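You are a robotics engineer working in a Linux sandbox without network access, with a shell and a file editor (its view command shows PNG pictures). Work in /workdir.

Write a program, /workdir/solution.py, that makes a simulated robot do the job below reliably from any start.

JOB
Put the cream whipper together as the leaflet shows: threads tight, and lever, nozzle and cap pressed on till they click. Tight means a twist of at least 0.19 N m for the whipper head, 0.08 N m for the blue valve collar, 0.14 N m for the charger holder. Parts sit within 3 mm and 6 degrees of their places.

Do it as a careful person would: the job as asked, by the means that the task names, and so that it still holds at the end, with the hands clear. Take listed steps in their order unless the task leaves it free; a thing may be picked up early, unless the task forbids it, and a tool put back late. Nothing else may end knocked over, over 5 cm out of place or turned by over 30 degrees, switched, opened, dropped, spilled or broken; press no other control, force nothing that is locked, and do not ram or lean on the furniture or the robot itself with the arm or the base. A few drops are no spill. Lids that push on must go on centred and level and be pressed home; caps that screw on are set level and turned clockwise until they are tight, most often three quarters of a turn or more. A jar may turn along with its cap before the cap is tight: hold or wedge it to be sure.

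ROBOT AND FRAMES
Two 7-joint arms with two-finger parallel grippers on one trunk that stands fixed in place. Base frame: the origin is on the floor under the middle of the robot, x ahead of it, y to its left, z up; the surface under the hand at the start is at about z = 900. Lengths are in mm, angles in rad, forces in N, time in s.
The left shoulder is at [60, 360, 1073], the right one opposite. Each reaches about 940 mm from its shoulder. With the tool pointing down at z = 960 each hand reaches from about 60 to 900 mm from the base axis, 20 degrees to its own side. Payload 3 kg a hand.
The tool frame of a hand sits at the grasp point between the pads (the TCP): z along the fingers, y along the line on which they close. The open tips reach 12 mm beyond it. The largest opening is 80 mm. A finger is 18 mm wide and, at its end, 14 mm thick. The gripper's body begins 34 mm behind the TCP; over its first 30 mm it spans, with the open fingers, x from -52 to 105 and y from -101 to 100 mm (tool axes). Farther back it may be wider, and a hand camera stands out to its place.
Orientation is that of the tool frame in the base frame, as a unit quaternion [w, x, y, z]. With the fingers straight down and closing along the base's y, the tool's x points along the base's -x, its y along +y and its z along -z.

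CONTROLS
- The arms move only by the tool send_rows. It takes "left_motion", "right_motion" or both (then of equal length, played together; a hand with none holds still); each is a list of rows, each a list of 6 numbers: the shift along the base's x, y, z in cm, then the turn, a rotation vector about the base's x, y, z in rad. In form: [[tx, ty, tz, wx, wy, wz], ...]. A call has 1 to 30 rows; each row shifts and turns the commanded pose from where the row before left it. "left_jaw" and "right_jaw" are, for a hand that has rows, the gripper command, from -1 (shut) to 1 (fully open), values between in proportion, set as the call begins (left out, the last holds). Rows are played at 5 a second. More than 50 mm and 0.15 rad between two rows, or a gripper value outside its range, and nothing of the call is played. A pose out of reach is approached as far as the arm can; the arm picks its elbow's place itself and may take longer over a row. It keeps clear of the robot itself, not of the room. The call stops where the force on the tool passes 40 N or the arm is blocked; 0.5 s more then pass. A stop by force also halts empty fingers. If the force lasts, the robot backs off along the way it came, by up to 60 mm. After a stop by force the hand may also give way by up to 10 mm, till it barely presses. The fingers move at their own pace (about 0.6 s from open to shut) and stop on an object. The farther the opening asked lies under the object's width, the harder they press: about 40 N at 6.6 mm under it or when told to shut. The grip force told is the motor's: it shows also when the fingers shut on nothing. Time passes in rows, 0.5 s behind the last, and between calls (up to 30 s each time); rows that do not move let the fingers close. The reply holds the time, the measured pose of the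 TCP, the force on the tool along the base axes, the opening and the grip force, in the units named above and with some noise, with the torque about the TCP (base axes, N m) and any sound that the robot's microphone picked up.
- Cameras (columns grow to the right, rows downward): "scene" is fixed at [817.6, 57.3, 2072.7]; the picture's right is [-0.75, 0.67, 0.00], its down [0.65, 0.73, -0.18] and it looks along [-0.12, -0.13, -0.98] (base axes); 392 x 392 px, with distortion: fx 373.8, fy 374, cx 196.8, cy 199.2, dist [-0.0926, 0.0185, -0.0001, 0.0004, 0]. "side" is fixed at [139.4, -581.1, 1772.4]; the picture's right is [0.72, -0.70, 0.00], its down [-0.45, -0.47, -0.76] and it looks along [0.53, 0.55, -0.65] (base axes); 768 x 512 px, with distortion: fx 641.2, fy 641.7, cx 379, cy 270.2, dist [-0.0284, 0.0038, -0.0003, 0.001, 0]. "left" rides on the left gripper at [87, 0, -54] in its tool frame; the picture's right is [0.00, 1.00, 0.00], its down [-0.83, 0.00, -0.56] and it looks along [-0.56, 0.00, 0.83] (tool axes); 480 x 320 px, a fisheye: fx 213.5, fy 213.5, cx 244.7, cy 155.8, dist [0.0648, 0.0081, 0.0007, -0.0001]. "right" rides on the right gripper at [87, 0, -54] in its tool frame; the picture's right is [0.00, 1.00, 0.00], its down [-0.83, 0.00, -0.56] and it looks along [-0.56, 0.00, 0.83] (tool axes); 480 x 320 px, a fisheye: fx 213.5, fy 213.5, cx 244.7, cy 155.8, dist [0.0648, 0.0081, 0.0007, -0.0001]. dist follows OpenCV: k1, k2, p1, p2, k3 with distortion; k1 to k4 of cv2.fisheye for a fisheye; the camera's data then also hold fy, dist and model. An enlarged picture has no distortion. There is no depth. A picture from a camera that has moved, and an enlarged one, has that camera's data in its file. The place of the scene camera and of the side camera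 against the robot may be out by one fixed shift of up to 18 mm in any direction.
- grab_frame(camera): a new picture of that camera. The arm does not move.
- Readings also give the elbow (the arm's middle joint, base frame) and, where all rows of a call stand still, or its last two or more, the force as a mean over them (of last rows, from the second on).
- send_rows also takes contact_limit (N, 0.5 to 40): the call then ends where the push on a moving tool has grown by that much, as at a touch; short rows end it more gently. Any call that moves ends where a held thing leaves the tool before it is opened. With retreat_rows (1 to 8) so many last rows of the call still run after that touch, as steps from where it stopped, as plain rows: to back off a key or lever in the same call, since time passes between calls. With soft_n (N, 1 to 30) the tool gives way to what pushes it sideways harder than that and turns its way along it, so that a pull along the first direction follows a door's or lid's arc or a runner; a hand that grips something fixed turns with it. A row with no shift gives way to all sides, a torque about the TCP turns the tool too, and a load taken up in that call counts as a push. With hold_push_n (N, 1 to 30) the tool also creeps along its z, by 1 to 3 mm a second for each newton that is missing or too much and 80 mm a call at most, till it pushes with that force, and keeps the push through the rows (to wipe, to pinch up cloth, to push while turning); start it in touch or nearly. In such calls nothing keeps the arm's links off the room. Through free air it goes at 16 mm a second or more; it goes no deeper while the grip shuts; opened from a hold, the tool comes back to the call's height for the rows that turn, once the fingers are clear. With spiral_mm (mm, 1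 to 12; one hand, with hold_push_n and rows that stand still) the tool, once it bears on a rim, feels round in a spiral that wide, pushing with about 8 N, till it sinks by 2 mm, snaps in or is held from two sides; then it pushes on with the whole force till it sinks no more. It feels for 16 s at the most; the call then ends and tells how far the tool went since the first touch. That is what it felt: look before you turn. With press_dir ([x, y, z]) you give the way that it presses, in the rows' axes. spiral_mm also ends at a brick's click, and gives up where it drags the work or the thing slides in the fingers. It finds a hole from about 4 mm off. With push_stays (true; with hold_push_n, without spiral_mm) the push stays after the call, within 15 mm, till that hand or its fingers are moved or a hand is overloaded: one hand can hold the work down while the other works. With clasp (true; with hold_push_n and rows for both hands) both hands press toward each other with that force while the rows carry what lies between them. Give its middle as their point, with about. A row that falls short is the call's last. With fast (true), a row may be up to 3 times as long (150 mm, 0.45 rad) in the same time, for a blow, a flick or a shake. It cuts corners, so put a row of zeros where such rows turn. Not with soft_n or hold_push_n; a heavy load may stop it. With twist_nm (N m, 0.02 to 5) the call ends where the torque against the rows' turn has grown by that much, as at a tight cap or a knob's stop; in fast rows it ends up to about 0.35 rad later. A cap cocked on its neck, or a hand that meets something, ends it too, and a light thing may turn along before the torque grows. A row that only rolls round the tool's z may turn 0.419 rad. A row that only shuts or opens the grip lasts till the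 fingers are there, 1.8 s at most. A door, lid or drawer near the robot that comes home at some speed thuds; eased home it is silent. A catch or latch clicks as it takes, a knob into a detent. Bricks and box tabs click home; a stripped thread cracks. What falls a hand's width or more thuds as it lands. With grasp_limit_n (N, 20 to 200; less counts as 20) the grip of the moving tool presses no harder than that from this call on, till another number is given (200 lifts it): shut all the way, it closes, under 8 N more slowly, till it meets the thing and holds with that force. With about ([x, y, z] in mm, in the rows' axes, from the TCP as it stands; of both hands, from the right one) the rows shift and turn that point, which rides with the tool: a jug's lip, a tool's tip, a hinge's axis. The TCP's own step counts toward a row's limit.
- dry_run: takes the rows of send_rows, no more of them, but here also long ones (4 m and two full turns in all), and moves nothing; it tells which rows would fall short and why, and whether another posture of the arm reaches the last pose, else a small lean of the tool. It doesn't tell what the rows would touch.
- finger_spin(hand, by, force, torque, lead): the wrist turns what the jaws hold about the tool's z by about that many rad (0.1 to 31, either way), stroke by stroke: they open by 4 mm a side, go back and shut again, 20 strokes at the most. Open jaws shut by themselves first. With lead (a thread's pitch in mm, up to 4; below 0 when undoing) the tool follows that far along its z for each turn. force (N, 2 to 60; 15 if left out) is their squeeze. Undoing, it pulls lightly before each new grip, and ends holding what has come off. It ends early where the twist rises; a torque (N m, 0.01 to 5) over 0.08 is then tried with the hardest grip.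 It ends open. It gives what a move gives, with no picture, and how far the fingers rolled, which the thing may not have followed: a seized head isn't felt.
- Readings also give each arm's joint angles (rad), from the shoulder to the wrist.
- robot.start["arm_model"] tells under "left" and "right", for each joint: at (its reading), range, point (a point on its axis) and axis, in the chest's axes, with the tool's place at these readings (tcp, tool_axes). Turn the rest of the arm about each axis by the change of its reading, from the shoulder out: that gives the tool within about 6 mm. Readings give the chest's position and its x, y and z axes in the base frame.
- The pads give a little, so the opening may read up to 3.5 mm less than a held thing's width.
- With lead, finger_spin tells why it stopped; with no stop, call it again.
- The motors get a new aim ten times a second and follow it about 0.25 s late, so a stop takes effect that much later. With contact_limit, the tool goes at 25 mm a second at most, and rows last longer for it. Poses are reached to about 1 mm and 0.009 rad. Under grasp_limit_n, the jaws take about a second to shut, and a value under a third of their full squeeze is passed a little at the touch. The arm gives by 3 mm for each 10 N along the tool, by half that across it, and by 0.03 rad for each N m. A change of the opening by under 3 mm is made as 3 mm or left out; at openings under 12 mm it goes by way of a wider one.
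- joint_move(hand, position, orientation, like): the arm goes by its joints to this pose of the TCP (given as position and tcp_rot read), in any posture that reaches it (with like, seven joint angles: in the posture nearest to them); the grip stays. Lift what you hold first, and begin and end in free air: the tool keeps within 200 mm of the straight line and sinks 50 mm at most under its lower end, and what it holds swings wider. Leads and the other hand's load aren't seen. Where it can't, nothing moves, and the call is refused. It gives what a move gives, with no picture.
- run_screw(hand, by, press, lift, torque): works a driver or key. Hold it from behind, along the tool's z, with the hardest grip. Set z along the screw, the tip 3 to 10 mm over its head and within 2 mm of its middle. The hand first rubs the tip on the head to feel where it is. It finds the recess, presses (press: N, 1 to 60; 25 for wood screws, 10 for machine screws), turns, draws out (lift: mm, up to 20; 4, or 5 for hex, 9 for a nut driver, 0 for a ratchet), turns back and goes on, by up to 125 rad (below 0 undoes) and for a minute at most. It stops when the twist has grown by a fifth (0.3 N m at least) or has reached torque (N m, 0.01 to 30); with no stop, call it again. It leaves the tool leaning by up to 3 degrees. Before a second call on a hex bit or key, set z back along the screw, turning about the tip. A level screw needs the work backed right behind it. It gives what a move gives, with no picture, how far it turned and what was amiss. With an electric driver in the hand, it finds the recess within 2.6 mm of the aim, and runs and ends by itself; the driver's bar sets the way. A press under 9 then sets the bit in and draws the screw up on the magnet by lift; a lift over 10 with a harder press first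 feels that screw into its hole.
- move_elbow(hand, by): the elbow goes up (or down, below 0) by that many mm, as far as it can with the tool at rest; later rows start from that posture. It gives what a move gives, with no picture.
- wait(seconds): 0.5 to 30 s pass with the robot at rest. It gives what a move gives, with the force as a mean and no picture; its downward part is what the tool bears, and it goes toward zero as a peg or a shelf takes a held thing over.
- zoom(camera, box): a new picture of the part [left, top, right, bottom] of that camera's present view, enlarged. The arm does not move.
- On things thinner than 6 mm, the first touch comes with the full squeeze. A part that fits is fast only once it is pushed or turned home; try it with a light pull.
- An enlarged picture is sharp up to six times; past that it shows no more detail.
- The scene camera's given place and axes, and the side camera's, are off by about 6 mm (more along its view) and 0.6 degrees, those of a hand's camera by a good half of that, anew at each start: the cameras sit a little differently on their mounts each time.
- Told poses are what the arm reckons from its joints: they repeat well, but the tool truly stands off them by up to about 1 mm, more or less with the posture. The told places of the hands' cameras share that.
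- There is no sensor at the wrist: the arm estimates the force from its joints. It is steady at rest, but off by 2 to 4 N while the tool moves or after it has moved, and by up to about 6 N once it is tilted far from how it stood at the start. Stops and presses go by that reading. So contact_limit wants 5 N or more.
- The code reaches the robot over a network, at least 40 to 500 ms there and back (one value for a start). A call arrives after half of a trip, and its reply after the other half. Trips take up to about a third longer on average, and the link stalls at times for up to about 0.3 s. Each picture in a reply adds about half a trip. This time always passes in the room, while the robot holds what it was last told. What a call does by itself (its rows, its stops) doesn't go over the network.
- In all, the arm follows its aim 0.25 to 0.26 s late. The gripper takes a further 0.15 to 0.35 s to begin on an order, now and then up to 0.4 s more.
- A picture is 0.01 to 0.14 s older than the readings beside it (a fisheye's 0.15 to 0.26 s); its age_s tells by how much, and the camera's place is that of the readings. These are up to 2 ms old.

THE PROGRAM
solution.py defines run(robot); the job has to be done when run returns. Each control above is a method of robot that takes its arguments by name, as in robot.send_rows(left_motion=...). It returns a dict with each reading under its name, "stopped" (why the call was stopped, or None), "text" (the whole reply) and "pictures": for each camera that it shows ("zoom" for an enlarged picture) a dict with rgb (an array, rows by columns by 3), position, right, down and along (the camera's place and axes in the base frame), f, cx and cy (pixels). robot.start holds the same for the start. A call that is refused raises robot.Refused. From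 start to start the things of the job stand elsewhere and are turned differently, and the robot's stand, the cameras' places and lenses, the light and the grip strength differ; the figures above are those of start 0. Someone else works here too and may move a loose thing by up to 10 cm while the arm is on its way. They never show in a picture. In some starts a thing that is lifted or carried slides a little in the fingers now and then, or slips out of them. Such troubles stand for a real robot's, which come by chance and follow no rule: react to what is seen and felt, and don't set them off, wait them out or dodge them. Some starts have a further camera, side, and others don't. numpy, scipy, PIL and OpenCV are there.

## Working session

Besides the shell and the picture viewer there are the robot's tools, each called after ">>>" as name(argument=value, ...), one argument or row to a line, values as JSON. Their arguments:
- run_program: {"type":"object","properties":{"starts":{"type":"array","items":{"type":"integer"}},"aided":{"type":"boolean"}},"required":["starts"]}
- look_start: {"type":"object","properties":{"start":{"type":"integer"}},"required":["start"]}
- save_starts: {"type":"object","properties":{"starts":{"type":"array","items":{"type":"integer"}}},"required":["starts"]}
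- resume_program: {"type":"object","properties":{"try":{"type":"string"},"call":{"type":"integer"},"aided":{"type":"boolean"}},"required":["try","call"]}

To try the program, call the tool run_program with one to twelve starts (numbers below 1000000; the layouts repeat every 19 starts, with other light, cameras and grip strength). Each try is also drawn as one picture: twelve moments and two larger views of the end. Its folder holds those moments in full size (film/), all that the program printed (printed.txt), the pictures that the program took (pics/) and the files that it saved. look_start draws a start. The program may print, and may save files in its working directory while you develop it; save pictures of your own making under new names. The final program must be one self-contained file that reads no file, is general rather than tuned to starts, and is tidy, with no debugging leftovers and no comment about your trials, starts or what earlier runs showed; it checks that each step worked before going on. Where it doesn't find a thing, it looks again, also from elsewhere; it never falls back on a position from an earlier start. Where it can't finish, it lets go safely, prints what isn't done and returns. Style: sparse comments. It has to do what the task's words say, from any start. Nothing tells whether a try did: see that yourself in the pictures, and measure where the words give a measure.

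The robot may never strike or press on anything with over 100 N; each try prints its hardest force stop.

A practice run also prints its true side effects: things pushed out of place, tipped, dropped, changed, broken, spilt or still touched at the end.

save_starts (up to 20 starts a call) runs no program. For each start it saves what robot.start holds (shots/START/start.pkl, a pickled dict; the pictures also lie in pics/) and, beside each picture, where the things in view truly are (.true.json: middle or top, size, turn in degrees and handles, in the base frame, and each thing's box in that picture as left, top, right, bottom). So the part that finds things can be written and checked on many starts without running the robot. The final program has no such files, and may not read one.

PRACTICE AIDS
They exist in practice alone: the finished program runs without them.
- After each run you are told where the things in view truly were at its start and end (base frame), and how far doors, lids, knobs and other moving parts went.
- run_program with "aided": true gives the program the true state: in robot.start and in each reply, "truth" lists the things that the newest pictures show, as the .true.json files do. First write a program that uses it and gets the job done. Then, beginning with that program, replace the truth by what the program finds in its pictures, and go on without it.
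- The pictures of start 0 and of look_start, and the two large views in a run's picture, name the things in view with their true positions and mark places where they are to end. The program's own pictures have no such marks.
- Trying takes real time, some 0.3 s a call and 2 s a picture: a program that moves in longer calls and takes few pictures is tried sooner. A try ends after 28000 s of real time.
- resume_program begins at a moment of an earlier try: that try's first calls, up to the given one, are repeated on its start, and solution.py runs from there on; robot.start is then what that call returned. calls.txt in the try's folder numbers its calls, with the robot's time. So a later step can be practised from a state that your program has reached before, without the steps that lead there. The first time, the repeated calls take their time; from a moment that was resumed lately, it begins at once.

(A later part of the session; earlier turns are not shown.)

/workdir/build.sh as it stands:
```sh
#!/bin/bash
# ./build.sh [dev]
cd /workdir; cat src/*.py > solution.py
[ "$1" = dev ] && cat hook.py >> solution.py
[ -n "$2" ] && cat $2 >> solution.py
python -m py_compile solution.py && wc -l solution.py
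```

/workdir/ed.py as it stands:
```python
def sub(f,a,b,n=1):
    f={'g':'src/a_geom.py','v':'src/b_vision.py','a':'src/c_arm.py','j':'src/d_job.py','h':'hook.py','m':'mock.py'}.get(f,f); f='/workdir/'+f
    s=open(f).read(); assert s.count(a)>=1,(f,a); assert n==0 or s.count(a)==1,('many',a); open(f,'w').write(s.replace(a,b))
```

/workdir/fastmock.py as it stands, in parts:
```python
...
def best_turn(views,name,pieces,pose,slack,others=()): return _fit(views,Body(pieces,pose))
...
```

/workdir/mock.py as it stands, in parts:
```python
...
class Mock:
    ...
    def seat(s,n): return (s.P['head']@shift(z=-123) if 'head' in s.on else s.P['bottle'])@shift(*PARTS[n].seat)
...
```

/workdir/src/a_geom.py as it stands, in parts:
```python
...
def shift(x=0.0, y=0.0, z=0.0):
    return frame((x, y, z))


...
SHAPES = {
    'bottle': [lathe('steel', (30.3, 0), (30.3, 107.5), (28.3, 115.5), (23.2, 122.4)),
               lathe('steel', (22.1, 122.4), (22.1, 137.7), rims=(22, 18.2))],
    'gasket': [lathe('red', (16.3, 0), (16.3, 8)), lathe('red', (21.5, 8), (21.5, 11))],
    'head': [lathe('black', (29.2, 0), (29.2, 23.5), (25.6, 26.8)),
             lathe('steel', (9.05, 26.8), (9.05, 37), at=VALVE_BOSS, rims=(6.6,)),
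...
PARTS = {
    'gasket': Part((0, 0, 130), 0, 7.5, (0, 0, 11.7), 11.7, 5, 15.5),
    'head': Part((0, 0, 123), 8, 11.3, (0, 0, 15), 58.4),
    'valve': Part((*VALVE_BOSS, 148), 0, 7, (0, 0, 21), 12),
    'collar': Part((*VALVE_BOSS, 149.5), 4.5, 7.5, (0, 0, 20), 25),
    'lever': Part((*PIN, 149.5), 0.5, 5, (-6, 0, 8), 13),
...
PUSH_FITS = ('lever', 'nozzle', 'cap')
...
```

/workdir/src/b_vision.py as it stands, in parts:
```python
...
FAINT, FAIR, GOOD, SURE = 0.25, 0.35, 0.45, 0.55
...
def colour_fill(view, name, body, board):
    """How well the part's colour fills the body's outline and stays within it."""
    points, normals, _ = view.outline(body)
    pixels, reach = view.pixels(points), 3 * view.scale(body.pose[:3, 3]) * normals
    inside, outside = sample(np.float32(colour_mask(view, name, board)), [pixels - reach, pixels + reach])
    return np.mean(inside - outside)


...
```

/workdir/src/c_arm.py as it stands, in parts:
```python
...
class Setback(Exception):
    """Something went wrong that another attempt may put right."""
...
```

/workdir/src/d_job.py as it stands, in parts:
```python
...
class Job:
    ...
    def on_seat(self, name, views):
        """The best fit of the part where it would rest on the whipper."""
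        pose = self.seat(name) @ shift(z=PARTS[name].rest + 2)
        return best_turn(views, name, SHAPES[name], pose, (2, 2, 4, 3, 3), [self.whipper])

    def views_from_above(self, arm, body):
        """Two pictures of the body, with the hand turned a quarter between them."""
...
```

```bash
cd /workdir; cat src/b_vision.py; cat tmp/seatchk.py
```

```text
# Seeing: the outlines of the known shapes are fitted to the edges in the hand cameras' pictures.

MOUNT = frame((87, 0, -54), np.transpose([[0, 1, 0], [-0.8276, 0, -0.5613], [-0.5613, 0, 0.8276]]))
MOUNT_SLACK = np.array([3, 3, 6, 0.007, 0.007, 0.007])
CONTRAST = {'red': (0, 1, 0.3), 'blue': (0, -0.9, 0.9), 'brass': (0, 0.3, -1), 'black': (-1, 0, 0)}
WOOD = (4.8, 0.2, -0.33)
AREAS = {'gasket': 1050, 'collar': 650, 'lever': 550, 'holder': 1300, 'head': 1900, 'cap': 300,
         'bottle': 6300, 'valve': 160, 'nozzle': 450, 'charger': 330}
FAINT, FAIR, GOOD, SURE = 0.25, 0.35, 0.45, 0.55
Match = namedtuple('Match', 'points normals edges scale quality')


def tones(rgb):
    """Brightness, red over green and blue over green, all as logarithms."""
    logs = np.log(cv2.GaussianBlur(rgb.astype(np.float32), (0, 0), 0.8) + 8)
    return np.dstack([logs.mean(2), logs[..., 0] - logs[..., 1], logs[..., 2] - logs[..., 1]])


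def sample(image, pixels):
    pixels = np.ascontiguousarray(pixels, np.float32)
    return cv2.remap(image, pixels, None, cv2.INTER_LINEAR, borderMode=cv2.BORDER_REPLICATE)


def camera_axes(picture):
    return np.c_[picture['right'], picture['down'], picture['along']]


class Camera:
    """A hand camera; the error of its mount is learnt from several views of one thing."""

    def __init__(self, picture):
        self.lens = picture
        self.error = np.zeros(6)
        self.weight = np.diag(MOUNT_SLACK ** -2)
        self.calibrated = False

    def pixels(self, points):
        angle = np.arctan2(norm(points[..., :2]), points[..., 2])
        radius = angle * np.polyval([*self.lens['dist'][::-1], 1], angle ** 2) * self.lens['f']
        return unit(points[..., :2]) * radius[..., None] + (self.lens['cx'], self.lens['cy'])


@dataclass
class Body:
    """A shape at a pose; slack is how far it may be off along and about the given axes."""
    pieces: list
    pose: np.ndarray
    slack: tuple = (3, 3, 0, 0, 0, 0)
    axes: np.ndarray = None
    quality: float = 0.0

    def __post_init__(self):
        if self.axes is None:
            self.axes = shift(*self.pose[:3, 3])
        self.sigma = np.maximum(self.slack, 0.01) * np.repeat([1, np.pi / 180], 3)
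        self.guess, self.offset = self.pose, np.zeros(6)

    def displace(self, offset):
        self.offset = offset
        self.pose = self.axes @ twist(offset) @ inverse(self.axes) @ self.guess


def middle_of(body):
    return np.mean(bounds(body.pieces, body.pose), axis=0)


def blocked(eye, points, piece, pose):
    """Which of the points have the piece between them and the eye."""
    back = inverse(pose)
    eye = apply(back, eye)
    rate = (apply(back, points) - eye) @ piece.planes[:, :3].T + 1e-12
    crossing = -(piece.planes[:, :3] @ eye + piece.planes[:, 3]) / rate
    return np.where(rate < 0, crossing, 0).max(1) < np.where(rate > 0, crossing, 1).min(1).clip(max=1)


def spread_along(loop, pixels, spacing):
    """Evenly spaced points on a closed line, with its outward normals in the picture."""
    sides = np.roll(pixels, -1, 0) - pixels
    ends = np.r_[0, np.cumsum(norm(sides))]
    marks = np.arange(0, ends[-1] - 1e-3, max(spacing, ends[-1] / 400))
    side = np.searchsorted(ends, marks, 'right') - 1
    share = (marks - ends[side]) / norm(sides)[side]
    normals = unit(sides[side][:, ::-1] * (1, -1))
    normals *= np.sign(np.sum(normals * (pixels[side] - pixels.mean(0))))
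    return loop[side] + (np.roll(loop, -1, 0) - loop)[side] * share[:, None], normals


class View:
    """An enlarged picture; screens are bodies that may hide what is looked for."""

    def __init__(self, picture, camera, tcp):
        self.camera, self.f = camera, picture['f']
        self.centre = np.array([picture['cx'], picture['cy']])
        self.tones = tones(picture['rgb'])
        self.size = np.array(self.tones.shape[1::-1])
        self.tool = frame(tcp, camera_axes(picture) @ MOUNT[:3, :3].T)
        self.screens = []

    @property
    def pose(self):
        return self.tool @ MOUNT @ twist(self.camera.error)

    def pixels(self, points):
        local = apply(inverse(self.pose), points)
        return local[..., :2] / np.maximum(local[..., 2:], 5) * self.f + self.centre

    def point(self, pixel, height):
        ray = (pixel - self.centre) / self.f @ self.pose[:3, :2].T + self.pose[:3, 2]
        return self.pose[:3, 3] + ray * (height - self.pose[2, 3]) / np.minimum(ray[..., 2:], -1e-3)

    def scale(self, point):
        return self.f / max(apply(inverse(self.pose), point)[2], 30)

    def covered_by(self, bodies):
        """A mask of the pixels on or next to the bodies and screens."""
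        mask = np.zeros(self.tones.shape[:2], np.uint8)
        for body in (*bodies, *self.screens):
            for piece in body.pieces:
                pixels = self.pixels(apply(body.pose, piece.corners)).clip(-5000, 5000)
                cv2.fillConvexPoly(mask, cv2.convexHull(pixels.astype(np.int32)), 1)
        return cv2.dilate(mask, np.ones((9, 9))) > 0

    def outline(self, body, others=()):
        """The body's visible outline: points, normals in the picture and expected contrasts."""
        eye, found = self.pose[:3, 3], []
        for piece in body.pieces:
            corners = apply(body.pose, piece.corners)
            hull = cv2.convexHull(self.pixels(corners).astype(np.float32), returnPoints=False)
            loops = [corners[hull.ravel()]]
            if apply(inverse(body.pose), eye)[2] > piece.corners[:, 2].max() + 20:
                loops += [apply(body.pose, circle(*rim)) for rim in piece.rims]
            for loop in loops:
                spacing = np.clip(self.scale(loop.mean(0)), 2, 5)
                points, normals = spread_along(loop, self.pixels(loop), spacing)
                pixels = self.pixels(points)
                keep = ((pixels > 6) & (pixels < self.size - 7)).all(1)
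                beside = points + 0.4 * normals @ self.pose[:3, :2].T
                for owner in (body, *others, *self.screens):
                    for screen in owner.pieces:
                        if screen is not piece:
                            alike = screen.colour == piece.colour and piece.colour in CONTRAST
                            ends = beside + unit(beside - eye) * (200 if alike else -1)
                            keep &= ~blocked(eye, ends, screen, owner.pose)
                contrast = np.tile(CONTRAST.get(piece.colour, (0, 0, 0)), (len(points), 1))
                found.append(np.c_[points, normals, contrast][keep])
        return np.split(np.vstack(found), [3, 5], axis=1)


def edge_strength(image, pixels, normals, contrast, reach):
    change = sample(image, pixels - reach * normals) - sample(image, pixels + reach * normals)
    plain = np.sqrt(change ** 2 @ np.float32([1, 4, 4]))
    return np.maximum(np.einsum('ijk,jk->ij', change, contrast), plain * np.where(contrast.any(1), 0.3, 1))


def quarters(normals):
    return np.round(bearing(normals.T) / 90).astype(int) % 4


def fair_shares(normals):
    """Weights that give the top, bottom and sides of an outline a like say."""
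    quarter = quarters(normals)
    shares = 1 / (np.bincount(quarter)[quarter] + 0.04 * len(normals))
    return shares / shares.sum()


def align(view, body, others=()):
    """Searches the body's slack for the pose at which its outline stands out best."""
    points, normals, contrast = view.outline(body, others)
    if len(points) < 12:
        return
    chosen = np.searchsorted(np.cumsum(fair_shares(normals)), np.linspace(0, 0.999, 100))
    points, normals, contrast = points[chosen], normals[chosen], contrast[chosen]
    scale = view.scale(points.mean(0))
    local = apply(inverse(body.axes), points)
    dice = np.random.default_rng(0)
    best = np.zeros((1, 6))
    for count, width, reach in ((1200, 1.3, 1.6), (700, 0.3, 0.9), (400, 0.08, 0.5)):
        trials = np.vstack([best, best[np.arange(count) % len(best)] + dice.normal(0, width, (count, 6))])
        offsets = trials * body.sigma
        moved = local @ Rotation.from_rotvec(-offsets[:, 3:]).as_matrix() + offsets[:, None, :3]
        image = cv2.GaussianBlur(view.tones, (0, 0), 0.5 * reach * scale)
        pixels = view.pixels(apply(body.axes, moved))
        strength = edge_strength(image, pixels, normals, contrast, max(1, reach * scale))
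        score = np.tanh(strength / 0.6).mean(1) - 0.002 * (trials ** 2) @ (np.array(body.slack) > 0)
        best = trials[np.argsort(-score)[:12]]
    body.displace(best[0] * body.sigma)


def match_edges(view, body, others, reach):
    """Pairs outline points, in the body's frame, with the strongest edge within reach (mm)."""
    points, normals, contrast = view.outline(body, others)
    if len(points) < 12:
        return Match(points[:0], normals[:0], normals[:0], 1.0, 0.0)
    scale = max(view.scale(points.mean(0)), 4)
    steps = np.linspace(-reach, reach, 33)
    pixels = view.pixels(points) + scale * steps[:, None, None] * normals
    strength = edge_strength(view.tones, pixels, normals, contrast, 1.2)
    peak = strength.argmax(0)
    good = (abs(steps[peak]) < reach) & (strength.max(0) > 0.07)
    edges = pixels[peak, np.arange(len(peak))]
    return Match(apply(inverse(body.pose), points[good]), normals[good], edges[good], scale,
                 fair_shares(normals) @ (good & (abs(steps[peak]) < 0.3)))


def fit(views, body, others=()):
    """Refines the body's pose by least squares; several views refine the camera's mount too."""
    camera, calibrate = views[0].camera, len(views) > 1
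    before = camera.error
    prior = np.zeros((12, 12))
    prior[:6, :6] = np.diag(body.sigma ** -2)
    prior[6:, 6:] = camera.weight * (1 if calibrate else 1e9)
    if calibrate:
        starts = [fit_loosely(view, body, 1 if camera.calibrated else 5, others) for view in views]
    else:
        align(views[0], body, others)
        starts = [body]
    matches = [match_edges(view, start, others, 0.9) for view, start in zip(views, starts)]
    for tolerances, reach in (((20, 1, 0.3), 0.8), ((0.2, 0.2), 0.5), ((0.15, 0.15), 1.0)):
        for tolerance in tolerances:
            system, pull = prior.copy(), prior @ np.r_[body.offset, camera.error - before]
            for view, match in zip(views, matches):
                slopes, misses = linearise(view, body, match)
                weights = 3 / (1 + (misses / tolerance) ** 2)
                system += slopes.T @ (slopes * weights[:, None])
                pull += slopes.T @ (misses * weights)
            change = np.linalg.solve(system, pull)
            body.displace(body.offset - change[:6])
            camera.error = camera.error - change[6:]
        matches = [match_edges(view, body, others, reach) for view in views]
    body.quality = min(match.quality for match in matches)
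    if calibrate and body.quality > GOOD:
        camera.weight = np.linalg.inv(np.linalg.inv(system)[6:, 6:] + np.diag(MOUNT_SLACK / 12) ** 2)
        camera.calibrated = True
    else:
        camera.error = before
    return body


def fit_loosely(view, body, height_slack, others):
    """Fits in two rounds, with the height left free to take up the error of the camera's place."""
    slack = np.maximum(body.slack, (0, 0, height_slack, 0, 0, 0))
    first = fit([view], Body(body.pieces, body.pose, slack), others)
    if first.quality < 0.2:
        return first
    return best_of([first, fit([view], Body(body.pieces, first.pose, slack / 2), others)])


def linearise(view, body, match):
    """The edges' misses (mm) and their slopes against the body's offset and the camera's error."""
    world = apply(body.pose, match.points)
    local = apply(inverse(view.pose), world)
    misses = ((view.pixels(world) - match.edges) * match.normals).sum(1) / match.scale
    depth = -(match.normals * local[:, :2]).sum(1) / local[:, 2]
    slope = np.c_[match.normals, depth] * view.f / local[:, 2:] / match.scale
    push = slope @ view.pose[:3, :3].T @ body.axes[:3, :3]
    lever = apply(inverse(body.axes), world) - body.offset[:3]
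    return np.c_[push, np.cross(lever, push), -slope, -np.cross(local, slope)], misses


def finger_pieces(opening):
    """The two fingers in the tool frame, a little larger than they are."""
    pieces = []
    for side in (-1, 1):
        pad, knuckle = (side * (opening / 2 + np.array(ys)) for ys in ((-0.3, 15), (12, 30)))
        pieces.append(Piece('finger', block((-10, 10), pad, (-10, 13))))
        pieces.append(Piece('finger', np.r_[block((-11, 11), pad + (side * 8, 0), [0]),
                                            block((-12, 12), knuckle, [-34])]))
    return pieces


def best_of(bodies):
    return max(bodies, key=lambda body: body.quality)


def best_turn(views, name, pieces, pose, slack, others=()):
    """The body, turned about its axis as the named part may be, that suits the views best."""
    bodies = []
    for spin, angles in resting_poses(name, False):
        fits = [fit(views[:1], Body(pieces, pose @ spin, (*slack, angles[2])), others)]
        fits += [fit([view], Body(pieces, fits[0].pose, (*slack, angles[2] / 8)), others) for view in views[1:]]
        bodies.append(Body(pieces, best_of(fits).pose, fits[-1].slack,
                           quality=np.mean([body.quality for body in fits])))
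    return best_of(bodies)


def resting_poses(name, overturned):
    """The ways in which a part may stand, or lie, as (orientation, slack of its three angles)."""
    around = [turn(z=yaw) for yaw in range(0, 360, 45)]
    if not overturned:
        return [(pose, (0, 0, 15)) for pose in around] if name in KEYED else [(np.eye(4), (0, 0, 0))]
    return [(spin @ pose, (15, 15, 15) if tilt(pose) < 45 else (0.3, 0.3, 15))
            for pose, spin in product(FALLEN[name], around)]


def hollow_agrees(view, cap):
    """Whether the cap's nearer end is dark in its middle just if that is its open end."""
    facing = unit(apply(inverse(cap.pose), view.pose[:3, 3]))[2]
    rings = [circle(radius, (0, 0, 13.5 * (facing > 0))) for radius in (2, 8)]
    middle, rim = np.median(sample(view.tones, view.pixels(apply(cap.pose, rings)))[..., 0], axis=1)
    return abs(facing) < 0.5 or (rim - middle > 0.2) == (facing < 0)


def credit(view, name, body, others):
    """How far a fit can be believed: it has to be in full view and to rest as the part can."""
    propped = any(norm(other.pose[:3, 3] - body.pose[:3, 3]) < 12 for other in others)
    if 5 < tilt(body.pose) < 85 and not propped or name == 'cap' and not hollow_agrees(view, body):
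        return 0.0
    return np.mean(np.bincount(quarters(view.outline(body, others)[1]), minlength=4) > 3)


def recognise(view, name, point, overturned, board, others):
    """The best fit of a part that shows in front of this point of the surface on which it rests."""
    def settled(pose, angles):
        cup = [Body(CUPS[name], pose)] if name in CUPS and not overturned else []
        body = fit_loosely(view, Body(SHAPES[name], pose, (7, 7, 0, *angles)), 3, others + cup)
        lowest = min(cloud(body.pieces, body.pose), key=lambda corner: corner[2])
        landed = shift(*view.point(view.pixels(lowest), point[2]) - lowest) @ body.pose
        quality = body.quality * credit(view, name, body, others)
        return Body(body.pieces, landed, (5, 5, 0.3 * overturned, *angles), quality=quality)

    def guess(pose):
        low, high = bounds(SHAPES[name], pose)
        mirrors_wood = name in ('bottle', 'charger') and not overturned
        seen = low + (high - low) * (0.5, 0.5, 0.8 if mirrors_wood else 0.55)
        return moved_to(pose, view.point(view.pixels(point), point[2] + seen[2] - low[2]) - seen)

    best = best_of([settled(guess(pose), angles) for pose, angles in resting_poses(name, overturned)])
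    if abs(tilt(best.pose) - 90) < 5 and best.quality > FAINT:
        middle = middle_of(best)
        end_for_end = shift(*middle) @ turn(z=180) @ shift(*-middle) @ best.pose
        best = best_of([best, settled(end_for_end, (0.3, 0.3, 8))])
        if name == 'charger':
            best.quality = (best.quality + colour_fill(view, name, best, board)) / 2
    return best


def colour_mask(view, name, board):
    """The pixels that have the part's colour, judged against the board's wood."""
    on_board = board.mask(view)
    light, red, blue = np.moveaxis(cv2.GaussianBlur(view.tones, (0, 0), 0.8), 2, 0)
    bare = on_board & (red - blue > 0.25)
    wood = np.median(view.tones[bare], axis=0) if bare.any() else WOOD
    grey = (red - blue < wood[1] - wood[2] - 0.22) & (red - blue > -0.35)
    black = (light < wood[0] - 0.7) & (red - blue < wood[1] - wood[2] - 0.1) & (red - blue > -0.35)
    return {'red': red - wood[1] > 0.45,
            'blue': red - blue < -0.35,
            'brass': (blue < wood[2] - 0.3) & (red - wood[1] < 0.4),
            'black': black,
            'white': grey & ~black,
            'steel': grey & (on_board | ~black)}[SHAPES[name][0].colour]


def colour_fill(view, name, body, board):
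    """How well the part's colour fills the body's outline and stays within it."""
    points, normals, _ = view.outline(body)
    pixels, reach = view.pixels(points), 3 * view.scale(body.pose[:3, 3]) * normals
    inside, outside = sample(np.float32(colour_mask(view, name, board)), [pixels - reach, pixels + reach])
    return np.mean(inside - outside)


def patches(view, name, board, floor, known):
    """Pixels at the middles of patches that have the part's colour and about its size."""
    mask = colour_mask(view, name, board) & (board.mask(view) == (floor == BOARD)) & ~view.covered_by(known)
    count, _, stats, middles = cv2.connectedComponentsWithStats(mask.astype(np.uint8))
    found = []
    for index in range(1, count):
        area = stats[index, cv2.CC_STAT_AREA] / view.scale(view.point(middles[index], floor + 20)) ** 2
        found.append((abs(np.log(area / AREAS[name])), index))
    return [middles[index] for misfit, index in sorted(found)[:6] if misfit < 1.3]


class Board:
    """The wooden board, as the largest wood-coloured rectangle in the hand cameras' pictures."""

    def __init__(self, pictures):
        xs, ys = np.mgrid[200:1200:4, -900:900:4]
        ground = np.dstack([xs, ys, 0 * xs + BOARD])
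        wood = np.zeros(xs.shape, bool)
        for picture in pictures:
            local = (ground - picture['position']) @ camera_axes(picture)
            pixels = Camera(picture).pixels(local)
            light, red, blue = np.moveaxis(sample(tones(picture['rgb']), pixels), 2, 0)
            inside = ((pixels > 0) & (pixels < picture['rgb'].shape[1::-1])).all(2)
            wood |= inside & (light > 4.3) & (red - blue > 0.3) & (red < 0.45) & (blue < -0.17)
        wood = cv2.morphologyEx(wood.astype(np.uint8), cv2.MORPH_OPEN, np.ones((9, 21)))
        blobs = cv2.findContours(wood, cv2.RETR_EXTERNAL, cv2.CHAIN_APPROX_NONE)[0]
        rim = max(blobs, key=cv2.contourArea, default=np.zeros((1, 1, 2), int))[:, 0]
        centre, size, angle = cv2.minAreaRect(ground[rim[:, 1], rim[:, 0], :2].astype(np.float32))
        if abs(wrap(2 * angle)) > 90:
            size, angle = size[::-1], angle - 90
        self.pose = shift(*centre, BOARD) @ turn(z=wrap(2 * angle) / 2)
        self.half = np.array(size) / 2

    def margin(self, points):
        """How far inside the board's edge the points lie, seen from above."""
        return (self.half - abs(apply(inverse(self.pose), points)[..., :2])).min(-1)

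    def mask(self, view):
        rows, columns = np.mgrid[:view.size[1], :view.size[0]]
        return self.margin(view.point(np.dstack([columns, rows]), BOARD)) > 5

    def floor(self, points):
        return np.where(self.margin(points) > -10, BOARD, COUNTER)


def pose_in_hand(view, name, held, others=()):
    """Where a held part is in the tool frame: as it was, unless a slid pose fits clearly better."""
    def tried(change, slack):
        return fit([view], Body(SHAPES[name], view.tool @ change @ held, slack, view.tool), others)

    def distance(body):
        return norm(cloud(SHAPES[name], body.pose) - cloud(SHAPES[name], view.tool @ held)).max()

    fits = [tried(np.eye(4), (0.7, 0.5, 0.7, 0.2, 0.3, 0.5))]
    fits += [tried(turn(y=slant) @ shift(z=drop), (0.7, 0.5, 3, 0.2, 2.5, 1))
             for drop in (1, 7, 14, 21) for slant in (-15, -7, 0, 7, 15)]
    same = max([body.quality for body in fits if distance(body) < 2.5], default=0)
    best = best_of(fits)
    if best.quality > max(same + 0.14, 0.5):
        return inverse(view.tool) @ best.pose, best.quality
    return held, same
from dev import *
for r in runs('024') + runs('021'):
    L = load(r); out = []
    board = Board([ST0['pictures'][h] for h in ('left', 'right')])
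    for want in ([], ['gasket']):
        es = [e for e in L if 'inspect' in e['tag'] and e['done'] == want]
        es = es[:2] if want else es[-2:]
        if len(es) < 2: continue
        vs = [hv(e) for e in es]; w = Body(SHAPES['bottle'], es[0]['whipper'])
        b = best_turn(vs, 'gasket', SHAPES['gasket'], w.pose @ shift(z=132), (2, 2, 4, 3, 3), [w])
        out.append('%s q%.2f fill %s t%.0f off %s' % ('seated' if want else 'bare', b.quality, np.array([colour_fill(v, 'gasket', b, board) for v in vs]), tilt(b.pose), (inverse(w.pose) @ b.pose)[:3, 3].round(1)))
    print(r[-3:], *out, sep=' | ')
```

```bash
cd /workdir; export PYTHONPATH=.:$PYTHONPATH OMP_NUM_THREADS=1 OPENBLAS_NUM_THREADS=1
python - <<'E'
from ed import sub
sub('j', '''                body = self.on_seat(name, self.views_from_above(self.worker, self.whipper))
''', '''                body = self.on_seat(name)
''')
sub('j', '''    def on_seat(self, name, views):
        """The best fit of the part where it would rest on the whipper."""
        pose = self.seat(name) @ shift(z=PARTS[name].rest + 2)
        return best_turn(views, name, SHAPES[name], pose, (2, 2, 4, 3, 3), [self.whipper])
''', '''    def on_seat(self, name):
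        """Looks for the part on the whipper; only its colour tells the gasket from the bottle's rim."""
        views = self.views_from_above(self.worker, self.whipper)
        pose = self.seat(name) @ shift(z=PARTS[name].rest + 2)
        body = best_turn(views, name, SHAPES[name], pose, (2, 2, 4, 3, 3), [self.whipper])
        if name == 'gasket':
            body.quality *= colour_fill(views[0], name, body, self.board)
        return body
''')
sub('j', '''        if name in PUSH_FITS and not arm.clicked:
            raise Setback('it did not click')
''', '''        if name in PUSH_FITS and not arm.clicked:
            raise Setback('it did not click')
        if name == 'gasket' and self.on_seat(name).quality < SURE:
            raise Setback('it is not seen in the bottle')
''')
E
grep -n "on_seat" src/*.py hook.py fastmock.py mock.py; awk 'length>115{print FILENAME": "FNR": "length}' src/*.py; cat fastmock.py; cat hook.py; cat fm.sh
```

```text
src/d_job.py:138:                body = self.on_seat(name)
src/d_job.py:147:    def on_seat(self, name):
src/d_job.py:547:        if name == 'gasket' and self.on_seat(name).quality < SURE:
hook.py:59:after(Job, 'on_seat', lambda j, r, n, v: say('on_seat', n, 'q%.2f' % r.quality, err(n, r.pose)))
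"""dev: mock without vision. python fastmock.py START dropprob  (env like mock.py)"""
import sys,os
src=open('/workdir/mock.py').read().replace('run(M)\n','')
exec(src)
class DV:
    def __init__(s,arm): s.tool=arm.pose; s.camera=arm.camera; arm.camera.calibrated=True
Arm.view=lambda s,box: DV(s)
def name_of(pieces): return next((n for n in SHAPES if pieces is SHAPES[n] and n!='bottle'),'bottle')
def true_pose(n): return (M.P['head']@shift(z=-123) if 'head' in S['job'].done else M.P['bottle']) if n=='bottle' else M.P[n]
def _fit(views,body,others=()):
    p=true_pose(name_of(body.pieces)); body.quality=float(norm(p[:3,3]-body.pose[:3,3])<15)
    if body.quality: body.pose=p
    return body
def _pih(v,n,held,*a): return held,1
def best_turn(views,name,pieces,pose,slack,others=()): return _fit(views,Body(pieces,pose))
def scan(j,arm,spot,names,yaw,floors):
    j.overview(arm,spot,yaw)
    for n in names:
        if norm(M.P[n][:2,3]-spot[:2])<300: j.loose[n]=Body(SHAPES[n],M.P[n],quality=1)
Job.scan=scan
S['q']=S['hq']=1
if 'PRE' in os.environ: exec(os.environ['PRE'])
run(M)
print('RESULT',start,len(S['job'].done),'t=%.0f'%M.t)

# ---------------- dev hook
import pickle, sys, traceback, time
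np.set_printoptions(precision=1, suppress=True, linewidth=200)
LOG = open('log.txt', 'w'); PICS = []; S = dict(truth=None, clock=0, job=None)
def say(*a): print('%6.1f' % S['clock'], *a, file=LOG, flush=True)
_print = print
def print(*a, **k):
    _print(*a, **k)
    if 'file' not in k: say('PRINT', *a)
def T(n):
    return next((t for t in S['truth'] or [] if t['name'].endswith(n)), None)
def err(n, pose):
    t = T(n)
    if t is None: return 'at %s y%.0f t%.0f' % (pose[:3, 3], bearing(pose[:3, 0]), tilt(pose))
    lo, hi = bounds(SHAPES[n], pose); c = apply(pose, np.mean(bounds(SHAPES[n]), 0))
    s = 'err %s' % np.r_[c[:2] - t['centre'][:2], lo[2] - t['foot_top_z'][0]]
    if n in KEYED: s += ' dyaw %.1f' % wrap(bearing(pose[:3, 0]) - t['yaw'] - 90)
    if t['tilt'] > 1 or tilt(pose) > 1.5: s += ' tilt %.0f/true %.0f' % (tilt(pose), t['tilt'])
    return s
def tru(n):
    t = T(n)
    return '' if t is None else '| %s %d,%d,%d y%d t%d' % (n, *t['centre'][:2], t['foot_top_z'][0], t['yaw'] + 90, t['tilt'])
class Proxy:
    def __init__(s, r): s.r = r; s.start = r.start; s.Refused = r.Refused; S['truth'] = r.start.get('truth')
    def __getattr__(s, k):
        def call(**a):
            r = getattr(s.r, k)(**a); S['clock'] = r.get('clock', S['clock'])
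            if r.get('truth'): S['truth'] = list({t['name']: t for t in (S['truth'] or []) + r['truth']}.values())
            st = [f.name for f in traceback.extract_stack() if f.name in vars(Job) or f.name in vars(Arm)]
            if k == 'zoom':
                arm = S['job'].arms[a['camera'] == 'right']; p = dict(r['pictures']['zoom']); p['rgb'] = cv2.imencode('.png', p['rgb'])[1]
                w = S['job'].whipper
                PICS.append(dict(tag=st, n=cur(), hand=arm.name, pic=p, p=arm.reading('position'), o=arm.reading('opening'), box=a['box'], truth=S['truth'], clock=S['clock'],
                                 error=arm.camera.error, weight=arm.camera.weight, held=arm.held, whipper=w and w.pose, done=list(S['job'].done), loose={n: b.pose for n, b in S['job'].loose.items()}))
            elif k == 'send_rows':
                h = 'left' if 'left_motion' in a else 'right'
                ex = [l[:190] for l in r['text'].split('\n') if not l.startswith(('clock', 'left_', 'right_', 'chest', 'head pan', 'left joints', 'right joints', 'stops so far', 'hardest press')) and 'as much as was asked' not in l]
                if ex or 'press' in st or (r['stopped'] and 'probe' not in st):
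                    say('   ', '/'.join(st[-3:-1]), np.array(r[h + '_position']), 'F', np.array(r[h + '_force']), 'o', r[h + '_opening'], r[h + '_finger_force'], tru(cur()), *ex)
            return r
        return call
def cur(): return next((n for n in PARTS if n not in S['job'].done), 'cap')
def after(cls, name, f):
    g = getattr(cls, name)
    def wrapped(s, *a, **k):
        r = g(s, *a, **k); f(s, r, *a, **k); return r
    setattr(cls, name, wrapped)
def werr(j): return err('head', j.seat('head')) if 'head' in j.done else err('bottle', j.whipper.pose)
after(Job, '__init__', lambda j, r, *a: S.update(job=j))
SEEN = {}
def _scan(j, r, arm, spot, names, *a, **k):
    say('scan', arm.name, np.array(spot[:2]))
    for n, b in j.loose.items():
        if SEEN.get(n) is not b: SEEN[n] = b; say('  found', n, 'q%.2f' % b.quality, err(n, b.pose))
after(Job, 'scan', _scan)
after(Job, 'inspect', lambda j, r, arm, *a: say('inspect', arm.name, 'q%.2f' % j.whipper.quality, werr(j), 'cam', arm.camera.error * np.repeat([1, 57.3], 3)))
after(Job, 'read_head', lambda j, r: say('read_head q%.2f' % j.whipper.quality, werr(j), tru('head')))
after(Job, 'on_seat', lambda j, r, n, v: say('on_seat', n, 'q%.2f' % r.quality, err(n, r.pose)))
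after(Job, 'plan_pick', lambda j, r, n: say('PLAN', n, j.worker.name, 'yaw %.0f lean %.0f' % (hand_yaw(r), lean(r)), 'bottle', j.whipper.pose[:2, 3], tru('bottle')))
after(Job, 'close_on', lambda j, r, n, p, t: (0, say('gripped', n, 'q%.2f' % S['q'], 'skew %.0f' % lean(j.worker.held), err(n, j.worker.pose @ j.worker.held), 'o', j.worker.reading('opening'), j.worker.reading('finger_force'))))
after(Job, 'bring', lambda j, r, n: say('hover', n, 'yaw %.0f lean %.0f' % (hand_yaw(r), lean(r)), 'q%.2f' % S['q'], 'whipper', werr(j), 'held q%.2f' % S['hq'], j.worker.held[:3, 3], err(n, j.worker.pose @ j.worker.held)))
after(Job, 'lower', lambda j, r, n, home: say('lower', n, r, 'off', j.worker.pose[:3, 3] - home[:3, 3], tru(n)))
after(Job, 'probe', lambda j, r, n: say('probe', n, '%.1f' % r, tru(n), tru('bottle')))
after(Job, 'slide_free', lambda j, r, n: say('slide_free', j.worker.pose[:3, 3], 'yaw %.0f' % hand_yaw(j.worker.pose), j.worker.reading('opening'), tru(n), tru('bottle')))
after(Job, 'renew_hold', lambda j, r: r and say('RENEWED', j.holder.pose[:3, 3], tru('bottle')))
_grip = Arm.grip
def grip(s, *a, **k):
    t = s.reading('ft_torque')[2]; f = s.reading('finger_force'); _grip(s, *a, **k)
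    if sys._getframe(1).f_code.co_name in ('screw', 'tighten'): say('   twist %.2f F %.0f' % (t - s.reading('ft_torque')[2], f), tru(cur()), tru('bottle'))
Arm.grip = grip
_put = Job.set_down
def set_down(j, n, p): say('trouble', j.worker.pose[:3, 3], tru(n)); _put(j, n, p); say('cleared', tru(n))
Job.set_down = set_down
_hold = Job.take_hold
def take_hold(j):
    t = S['clock']; arm = j.arms[j.worker is j.arms[0]]
    try: _hold(j)
    finally:
        if S['clock'] > t: say('hold', arm.name, 'q%.2f' % S['q'], arm.pose[:3, 3], tru('bottle'))
Job.take_hold = take_hold
_fit, _pih = fit, pose_in_hand
def fit(*a, **k): b = _fit(*a, **k); S['q'] = b.quality; return b
def pose_in_hand(v, n, held, *a):
    r = _pih(v, n, held, *a); S['hq'] = r[1]
    if r[0] is not held: say('   SLID', held[:3, 3], '->', r[0][:3, 3], 'q%.2f' % r[1], err(n, v.tool @ r[0]))
    return r
_assemble = Job.assemble
def assemble(j):
    try: _assemble(j)
    except Setback: raise
    except Exception: say(traceback.format_exc()); raise
Job.assemble = assemble
_run = run
def run(robot):
    try: _run(Proxy(robot))
    except BaseException: say(traceback.format_exc()); _print(traceback.format_exc()[-300:])
    say('END', *[tru(n) for n in SHAPES]); pickle.dump(PICS, open('log.pkl', 'wb'))
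#!/bin/bash
# ./fm.sh PROB FROM TO
export PYTHONPATH=.:$PYTHONPATH OMP_NUM_THREADS=1 OPENBLAS_NUM_THREADS=1 SOL=/workdir/tmp/fmsol.py; cd /workdir; mkdir -p tmp/fm; rm -f tmp/fm/*; cat src/*.py hook.py > $SOL
seq $2 $3 | xargs -P2 -I{} sh -c "timeout 200 python fastmock.py {} $1 > tmp/fm/{}.txt 2>&1; rm -f tmp/m{}/log.pkl"
cat tmp/fm/*.txt | grep RESULT | awk '{print $3}' | sort | uniq -c; grep -L "is assembled" tmp/fm/*.txt | tr '\n' ' '; echo; cat tmp/fm/*.txt | grep -c landed
cat tmp/fm/*.txt | grep -E "^[a-z]+: " | grep -v "mm)" | cut -d: -f2- | sort | uniq -c | sort -rn
```

```bash
cd /workdir; export PYTHONPATH=.:$PYTHONPATH OMP_NUM_THREADS=1 OPENBLAS_NUM_THREADS=1
sed -i "s/after(Job, 'on_seat', lambda j, r, n, v:/after(Job, 'on_seat', lambda j, r, n:/" hook.py
grep -q "def colour_fill" fastmock.py || sed -i "s/^Job.scan=scan/Job.scan=scan\ndef colour_fill(*a): return 1/" fastmock.py
grep -n "colour_fill" fastmock.py; grep -n "'on_seat'" hook.py
./build.sh dev; timeout 500 ./fm.sh 0 0 5
```

```text
21:def colour_fill(*a): return 1
59:after(Job, 'on_seat', lambda j, r, n: say('on_seat', n, 'q%.2f' % r.quality, err(n, r.pose)))
1553 solution.py
      6 0
tmp/fm/0.txt tmp/fm/1.txt tmp/fm/2.txt tmp/fm/3.txt tmp/fm/4.txt tmp/fm/5.txt 
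0
     84  its top is -8 mm from its place
```

```bash
cd /workdir; head -30 tmp/m0/log.txt | cut -c1-200; cat mock.py
```

```text
  21.0 inspect right q1.00 err [0. 0. 0.] cam [0. 0. 0. 0. 0. 0.]
  36.8 hold right q1.00 [ 658.   40. 1019.] | bottle 660,40,964 y0 t0
  41.0 PLAN gasket left yaw 0 lean 0 bottle [583.  22.] | bottle 583,22,964 y0 t0
  49.0 inspect left q1.00 err [0. 0. 0.] cam [0. 0. 0. 0. 0. 0.]
  58.0 gripped gasket q1.00 skew 0 err [ 0.  15.5  0. ] o 10.8 30
  63.4 hover gasket yaw 0 lean 0 q1.00 whipper err [0. 0. 0.] held q1.00 [ 0.   0.  17.7] err [ 0.  15.5  0. ]
  69.8     lower/go [ 583.    22.  1114.3] F [0. 0. 0.] o 10.8 30 | gasket 583,6,1096 y0 t0
  69.8 lower gasket True off [-0.   0.   2.6] | gasket 583,6,1096 y0 t0
  80.2 probe gasket -8.0 | gasket 583,6,1096 y0 t0 | bottle 583,22,964 y0 t0
  80.2 PRINT gasket: its top is -8 mm from its place
  80.2 trouble [ 583.   22. 1129.] | gasket 583,6,1096 y0 t0
  82.8 cleared | gasket 583,6,1096 y0 t0
  84.6 PLAN gasket left yaw 0 lean 0 bottle [583.  22.] | bottle 583,22,964 y0 t0
  92.2 gripped gasket q1.00 skew 0 err [ 0.  15.5  0. ] o 10.8 30
  95.4 hover gasket yaw -0 lean 0 q1.00 whipper err [0. 0. 0.] held q1.00 [ 0.   0.  17.7] err [ 0.  15.5  0. ]
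 101.8     lower/go [ 583.    22.  1114.3] F [0. 0. 0.] o 10.8 30 | gasket 583,6,1096 y0 t0
 101.8 lower gasket True off [0.  0.  2.6] | gasket 583,6,1096 y0 t0
 112.2 probe gasket -8.0 | gasket 583,6,1096 y0 t0 | bottle 583,22,964 y0 t0
 112.2 PRINT gasket: its top is -8 mm from its place
 112.2 trouble [ 583.   22. 1129.] | gasket 583,6,1096 y0 t0
 114.8 cleared | gasket 583,6,1096 y0 t0
 116.6 PLAN gasket left yaw 15 lean 0 bottle [583.  22.] | bottle 583,22,964 y0 t0
 124.4 gripped gasket q1.00 skew 0 err [-4. 15.  0.] o 10.8 30
 128.0 hover gasket yaw -0 lean 0 q1.00 whipper err [0. 0. 0.] held q1.00 [ 0.   0.  17.7] err [ 0.  15.5  0. ]
 134.4     lower/go [ 583.    22.  1114.3] F [0. 0. 0.] o 10.8 30 | gasket 582,6,1096 y-14 t0
 134.4 lower gasket True off [0.  0.  2.6] | gasket 582,6,1096 y-14 t0
 144.8 probe gasket -8.0 | gasket 582,6,1096 y-14 t0 | bottle 583,22,964 y0 t0
 144.8 PRINT gasket: its top is -8 mm from its place
 144.8 trouble [ 583.   22. 1129.] | gasket 582,6,1096 y-14 t0
 147.4 cleared | gasket 582,6,1096 y-14 t0
"""dev: kinematic mock with flat rendering. python mock.py START [drop_prob seed]"""
import sys,os,pickle,json,numpy as np,cv2
start=int(sys.argv[1]); PD=float(sys.argv[2]) if len(sys.argv)>2 else 0; rng=np.random.default_rng(start)
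os.makedirs(f'/workdir/tmp/m{start}',exist_ok=True); os.chdir(f'/workdir/tmp/m{start}'); cv2.setNumThreads(1)
exec(compile(open(os.environ.get('SOL','/workdir/solution.py')).read(),os.environ.get('SOL','/workdir/solution.py'),'exec'))
def upright(pose):
    return shift(*pose[:3, 3]) @ turn(z=bearing(pose[:3, 0]))


COL=dict(steel=(120,120,125),red=(200,40,35),black=(25,25,28),brass=(190,150,40),blue=(60,130,200),white=(235,235,235),wood=(190,155,110),finger=(30,30,30))
class Mock:
    class Refused(Exception): pass
    def __init__(s):
        s.start=pickle.load(open(f'/workdir/shots/{start%19}/start.pkl','rb'))
        b={4:(710,-160),5:(710,-160),13:(710,-160),14:(710,-160),10:(710,-10),8:(660,-160),18:(660,-110),0:(660,40),2:(660,-10),12:(660,-10),16:(660,-10)}.get(start%19,(660,-60)); s.b=np.array(eval(os.environ.get('B','b')))
        rel=dict(bottle=(0,0),gasket=(-60,150),valve=(-60,270),head=(70,155),collar=(70,280),lever=(-40,-140),charger=(85,-150),holder=(85,-240),nozzle=(-45,-240),cap=(15,-320))
        s.P={n:shift(*(s.b+r),964) for n,r in rel.items()}; s.cups={n:s.P[n] for n in CUPS}; s.on=['bottle']; s.snapped=set(); s.turned={n:0 for n in THREADS}
        s.T={h:pointing_down(s.start[h+'_position']) for h in('left','right')}; s.o=dict(left=80,right=80); s.g=dict(left=None,right=None); s.pen=dict(left=0,right=0); s.tz=dict(left=0,right=0)
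        s.e={h:rng.normal(0,1,6)*[2,2,4,.005,.005,.005] for h in s.T}; s.t=0; s.cam=Camera(s.start['pictures']['left']); s.start['truth']=s.truth(); s.warned=set(); s.dropped=set(); s.roll={}
        s.A={h:Arm(s,h,{}) for h in s.T}
    def truth(s): return [dict(name=n,centre=apply(p,np.mean(bounds(SHAPES[n]),0)),yaw=bearing(p[:3,0])-90,tilt=tilt(p),foot_top_z=[b[2] for b in bounds(SHAPES[n],p)]) for n,p in s.P.items()]
    def reply(s,stop=None,text=''):
        r=dict(stopped=stop,text='clock'+text,clock=s.t,truth=s.truth())
        for h,T in s.T.items():
            x,y,z,w=Rotation.from_matrix(T[:3,:3]).as_quat()
            r.update({h+'_position':list(T[:3,3]),h+'_tcp_rot':[w,x,y,z],h+'_force':[0,0,s.pen[h]*3.3],h+'_ft_torque':[0,0,s.tz[h]],h+'_opening':round(s.o[h],1),h+'_finger_force':30 if s.g[h] or s.o[h]==0 else 0})
        return r
    def warn(s,*a):
        if a[:3] not in s.warned: s.warned.add(a[:3]); print('WARN',*a,[f.name for f in traceback.extract_stack() if f.name in vars(Job)][-2:])
    def seat(s,n): return (s.P['head']@shift(z=-123) if 'head' in s.on else s.P['bottle'])@shift(*PARTS[n].seat)
    def land(s,n):
        c=s.P[n][:2,3]
        for i in range(99):
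            R=turn(z=rng.uniform(0,360))@(turn(x=rng.choice(dict(lever=[90,270],gasket=[0],head=[90]).get(n,[90]))) if rng.random()<.8 else np.eye(4)); xy=c+rng.normal(0,30+i,2)
            on=(abs(xy-s.b-[25,0])<[155,390]).all(); lo,hi=bounds(SHAPES[n],R); s.P[n]=shift(*(xy-(lo+hi)[:2]/2),(964 if on else 900)-lo[2])@R; pts=cloud(SHAPES[n],s.P[n])
            if all(norm(pts[:,:2]-p[:2,3]).min()>32 for m,p in s.P.items() if m!=n) and all(clearance(T,hand_boxes(60),pts)>0 for T in s.T.values()) and (on or pts[:,0].max()<s.b[0]-130): break
        print('landed',n,s.P[n][:3,3],'tilt',tilt(s.P[n]),'dir %.0f'%bearing(s.P[n][:3,2]),'bottle',s.P['bottle'][:2,3])
    def jaw(s,h,w):
        T=s.T[h]; n=s.g[h]
        if n and w>(PARTS[n].width if n in PARTS else 60):
            s.g[h]=None; s.tz[h]=0; s.pen[h]=0
            if n not in s.on and n in FLAT and s.P[n][2,3]<1050:
                c=apply(s.P[n],np.mean(bounds(SHAPES[n]),0)); t=tilt(s.P[n]); goal=(0 if t<88 else 180) if n=='gasket' else 0 if t<45 else 90 if t<(135 if n=='lever' else 105) else 180
                R=twist(np.r_[0,0,0,unit(np.cross(UP,s.P[n][:3,2]))*np.radians(goal-t)])@moved_to(s.P[n],(0,0,0)); lo,hi=bounds(SHAPES[n],R); print('released',n,'tilt %.0f'%t,'fall %.0f'%(bounds(SHAPES[n],s.P[n])[0][2]-964),c,'yaw %.0f lean %.0f'%(hand_yaw(T),lean(T))); s.P[n]=shift(*(c-(lo+hi)/2)[:2],964-lo[2])@R
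            elif n not in s.on and 20<tilt(s.P[n])<130:
                c=apply(s.P[n],np.mean(bounds(SHAPES[n]),0)); R=turn(z=bearing(s.P[n][:3,2]))@turn(y=180 if n=='cap' and tilt(s.P[n])<70 else 90); lo,hi=bounds(SHAPES[n],R); s.P[n]=shift(*(c-(lo+hi)/2)[:2],964-lo[2])@R
            if n not in s.on and norm(s.P[n][:2,3]-s.seat(n)[:2,3])<3 and s.P[n][2,3]>1000: s.P[n]=moved_to(upright(s.P[n]),s.seat(n)[:3,3]+UP*(0 if n in s.snapped else PARTS[n].rest)); s.on.append(n)
        if not s.g[h]:
            old=s.o[h]; s.o[h]=w
            for n,p in [(n,s.P[n]) for n in list(SHAPES)[::-1]]:
                l=apply(inverse(T),np.vstack([np.linspace(q.corners,np.roll(q.corners,40 if len(q.corners)>40 else 4,0),20).reshape(-1,3) for q in placed(SHAPES[n],p)])); l=l[(abs(l[:,0])<9)&(l[:,2]<11)&(l[:,2]>-10)&(abs(l[:,1])<old/2)]
                if n=='gasket' and len(l) and old<20: c=apply(inverse(T),p[:3,3]+UP*9)[1]; l=np.array([[0,c+9.6,0],[0,c+21.4,0]])
                if len(l) and np.ptp(l[:,1])>w:
                    s.g[h]=n; s.o[h]=np.ptp(l[:,1])-1; d=shift(*-T[:3,1]*(l[:,1].max()+l[:,1].min())/2)
                    for m in (s.on if n=='bottle' else [] if n in s.on else [n]): s.P[m]=d@s.P[m]
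                    break
    def send_rows(s,contact_limit=None,spiral_mm=None,**k):
        h='left' if 'left_motion' in k else 'right'; rows=np.array(k[h+'_motion'])*[10,10,10,1,1,1]; assert 1<=len(rows)<=30; s.t+=.8+.2*len(rows); text=''
        for r in rows: assert norm(r[:3])<=50 and norm(r[3:])<=(.419 if norm(r[:3])<1 and norm(r[3:5])==0 and lean(s.T[h])<1 else .15),r
        if h+'_jaw' in k: s.jaw(h,k[h+'_jaw']*40+40)
        n=s.g[h]
        if spiral_mm: rows=[np.r_[s.seat(n)[:2,3]-s.P[n][:2,3],0,0,0,0],np.array([0,0,-20,0,0,0])]; contact_limit=9; print('spiral',n,rows[0][:2])
        for r0 in rows:
          m=int(norm(r0[:3])/(.3 if contact_limit else 15))+1
          for r in [r0/m]*m:
            T=stepped(s.T[h],r); D=T@inverse(s.T[h]); hit=False
            if s.pen[h]>0 and norm(r[:2])==0: hit=True
            elif n and n!='bottle' and norm(r[3:])<.01 and r[2]<0:
                p=D@s.P[n]; d=norm(p[:2,3]-s.seat(n)[:2,3])
                hit=d<20 and p[2,3]>1000 and p[2,3]<s.seat(n)[2,3]+(2.5 if n=='gasket' else PARTS[n].rest if d<1.2 else PARTS[n].entered+3) or bounds(SHAPES[n],p)[0][2]<963.5<bounds(SHAPES[n],s.P[n])[0][2]
            elif not n and r[2]<0 and s.o[h]<23 and len(s.on)>1:
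                m_=s.on[-1]; hit=norm(T[:2,3]-s.P[m_][:2,3])<9 and T[2,3]-12<bounds(SHAPES[m_],s.P[m_])[1][2]
            if hit:
                if contact_limit: return s.reply('the force on the tool changed by as much as was asked')
                s.pen[h]=max(0,s.pen[h]-r[2]); m_=n or s.on[-1]
                if s.pen[h]>5 and m_ in PUSH_FITS and m_ not in s.snapped: s.snapped.add(m_); text='\nheard: snap'; s.P[m_]=at_height(s.P[m_],s.seat(m_)[2,3])
                continue
            s.T[h]=T; s.pen[h]=0
            if n=='bottle' or n=='head' and n in s.on and 'bottle' not in s.g.values():
                for m_ in s.on: s.P[m_]=D@s.P[m_]
            elif n in s.on and n in THREADS:
                a=min(-np.degrees(r[5]),THREADS[n].turns*360-s.turned[n]); s.turned[n]+=a; s.P[n]=s.P[n]@turn(z=-a)@shift(z=-a/360/THREADS[n].turns*PARTS[n].rest); s.tz[h]=.25*(s.turned[n]>=THREADS[n].turns*360)
            elif n:
                s.P[n]=D@s.P[n]
                if rng.random()<(PD if 'ONLY' not in os.environ else 8*(n in os.environ['ONLY'] and n not in s.dropped))*norm(r[:3])/500: s.dropped.add(n); s.g[h]=None; s.o[h]=0; s.land(n); return s.reply('the held thing left the tool')
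            A=s.A[h]
            if A.stretch(T)>716: s.warn('reach',h,cur(),T[:3,3])
            if lean(T)<70 and abs(A.roll_of(T))>162: s.warn('roll',h,cur(),A.roll_of(T))
            if not contact_limit:
                B=hand_boxes(s.o[h]); o='left' if h=='right' else 'right'; oth=apply(s.T[o],box_points(hand_boxes(s.o[o])))
                if clearance(T,B,oth)<0: s.warn('hands',h,cur(),T[:3,3],clearance(T,B,oth),hand_yaw(T))
                for m_,p in s.P.items():
                    if m_!=n and norm(p[:3,3]-T[:3,3])<260 and clearance(T,B,cloud(SHAPES[m_],p)[::2])<-.5: s.warn('hit',m_,cur(),T[:3,3])
        return s.reply(None,text)
    def joint_move(s,hand,position,orientation,like): s.t+=4; s.T[hand]=frame(position,Rotation.from_quat([*orientation[1:],orientation[0]]).as_matrix()); return s.reply()
    def wait(s,seconds): s.t+=seconds; return s.reply()
    def zoom(s,camera,box):
        s.t+=.5; told=s.T[camera]@MOUNT; C=told@twist(s.e[camera]); L=s.cam.lens; assert box[0]>=-1e-6 and box[1]>=-1e-6 and box[2]<=480.01 and box[3]<=320.01
        def ray(u):
            d=(np.array(u)-(L['cx'],L['cy']))/L['f']; th=norm(d)
            for i in range(9): th=norm(d)/(1+.0648*th**2+.0081*th**4)
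            return unit(d)*np.tan(min(th,1.3))
        c=np.reshape(box,(2,2)).mean(0); R=np.array([ray(u) for u in((box[0],c[1]),(box[2],c[1]),(c[0],box[1]),(c[0],box[3]))]); f=480/np.ptp(R,axis=0).max(); cc=240-f*(R.min(0)+R.max(0))/2
        im=np.full((480,480,3),40,np.uint8)
        items=[q for n,p in s.P.items() for q in placed(SHAPES[n],p)]+[q for h in s.T for q in placed(finger_pieces(s.o[h]+1),s.T[h]@shift(z=-1))]
        items.sort(key=lambda q:q.corners[:,2].max()+(30 if q.colour=='black' and np.ptp(q.corners[:,2])>60 else 0)-(15 if q.colour=='steel' and 1100<q.corners[:,2].max()<1103 else 0))
        tiles=[Piece('wood',block((x,x+31),(y,y+39),(963,964))) for x in s.b[0]-130+31*np.arange(10) for y in s.b[1]-390+39*np.arange(20)] if not hasattr(s,'tiles') else s.tiles; s.tiles=tiles
        for q in tiles+items:
            l=apply(inverse(C),q.corners)
            if l[:,2].min()<8: continue
            u=l[:,:2]/l[:,2:]*f+cc; cv2.fillConvexPoly(im,cv2.convexHull((u*16).astype(np.int32)),COL[q.colour],cv2.LINE_8,4)
            for r,at in q.rims: l=apply(inverse(C),circle(r,at)); cv2.fillConvexPoly(im,((l[:,:2]/l[:,2:]*f+cc)*16).astype(np.int32),(200,200,200) if r>20 else (70,70,70),cv2.LINE_8,4)
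        if apply(inverse(s.P['cap']),C[:3,3])[2]<0:
            l=apply(inverse(C)@s.P['cap'],circle(6.5,(0,0,0)))
            if l[:,2].min()>8: cv2.fillConvexPoly(im,((l[:,:2]/l[:,2:]*f+cc)*16).astype(np.int32),(110,20,18),cv2.LINE_8,4)
        return dict(pictures=dict(zoom=dict(rgb=im,f=f,cx=cc[0],cy=cc[1],position=told[:3,3],right=told[:3,0],down=told[:3,1],along=told[:3,2])),truth=s.truth())
M=Mock()
if 'B' in os.environ:
    def binit(b,p): b.pose=shift(*M.b+[25,0],BOARD); b.half=np.array([158,393])
    Board.__init__=binit
run(M)
```

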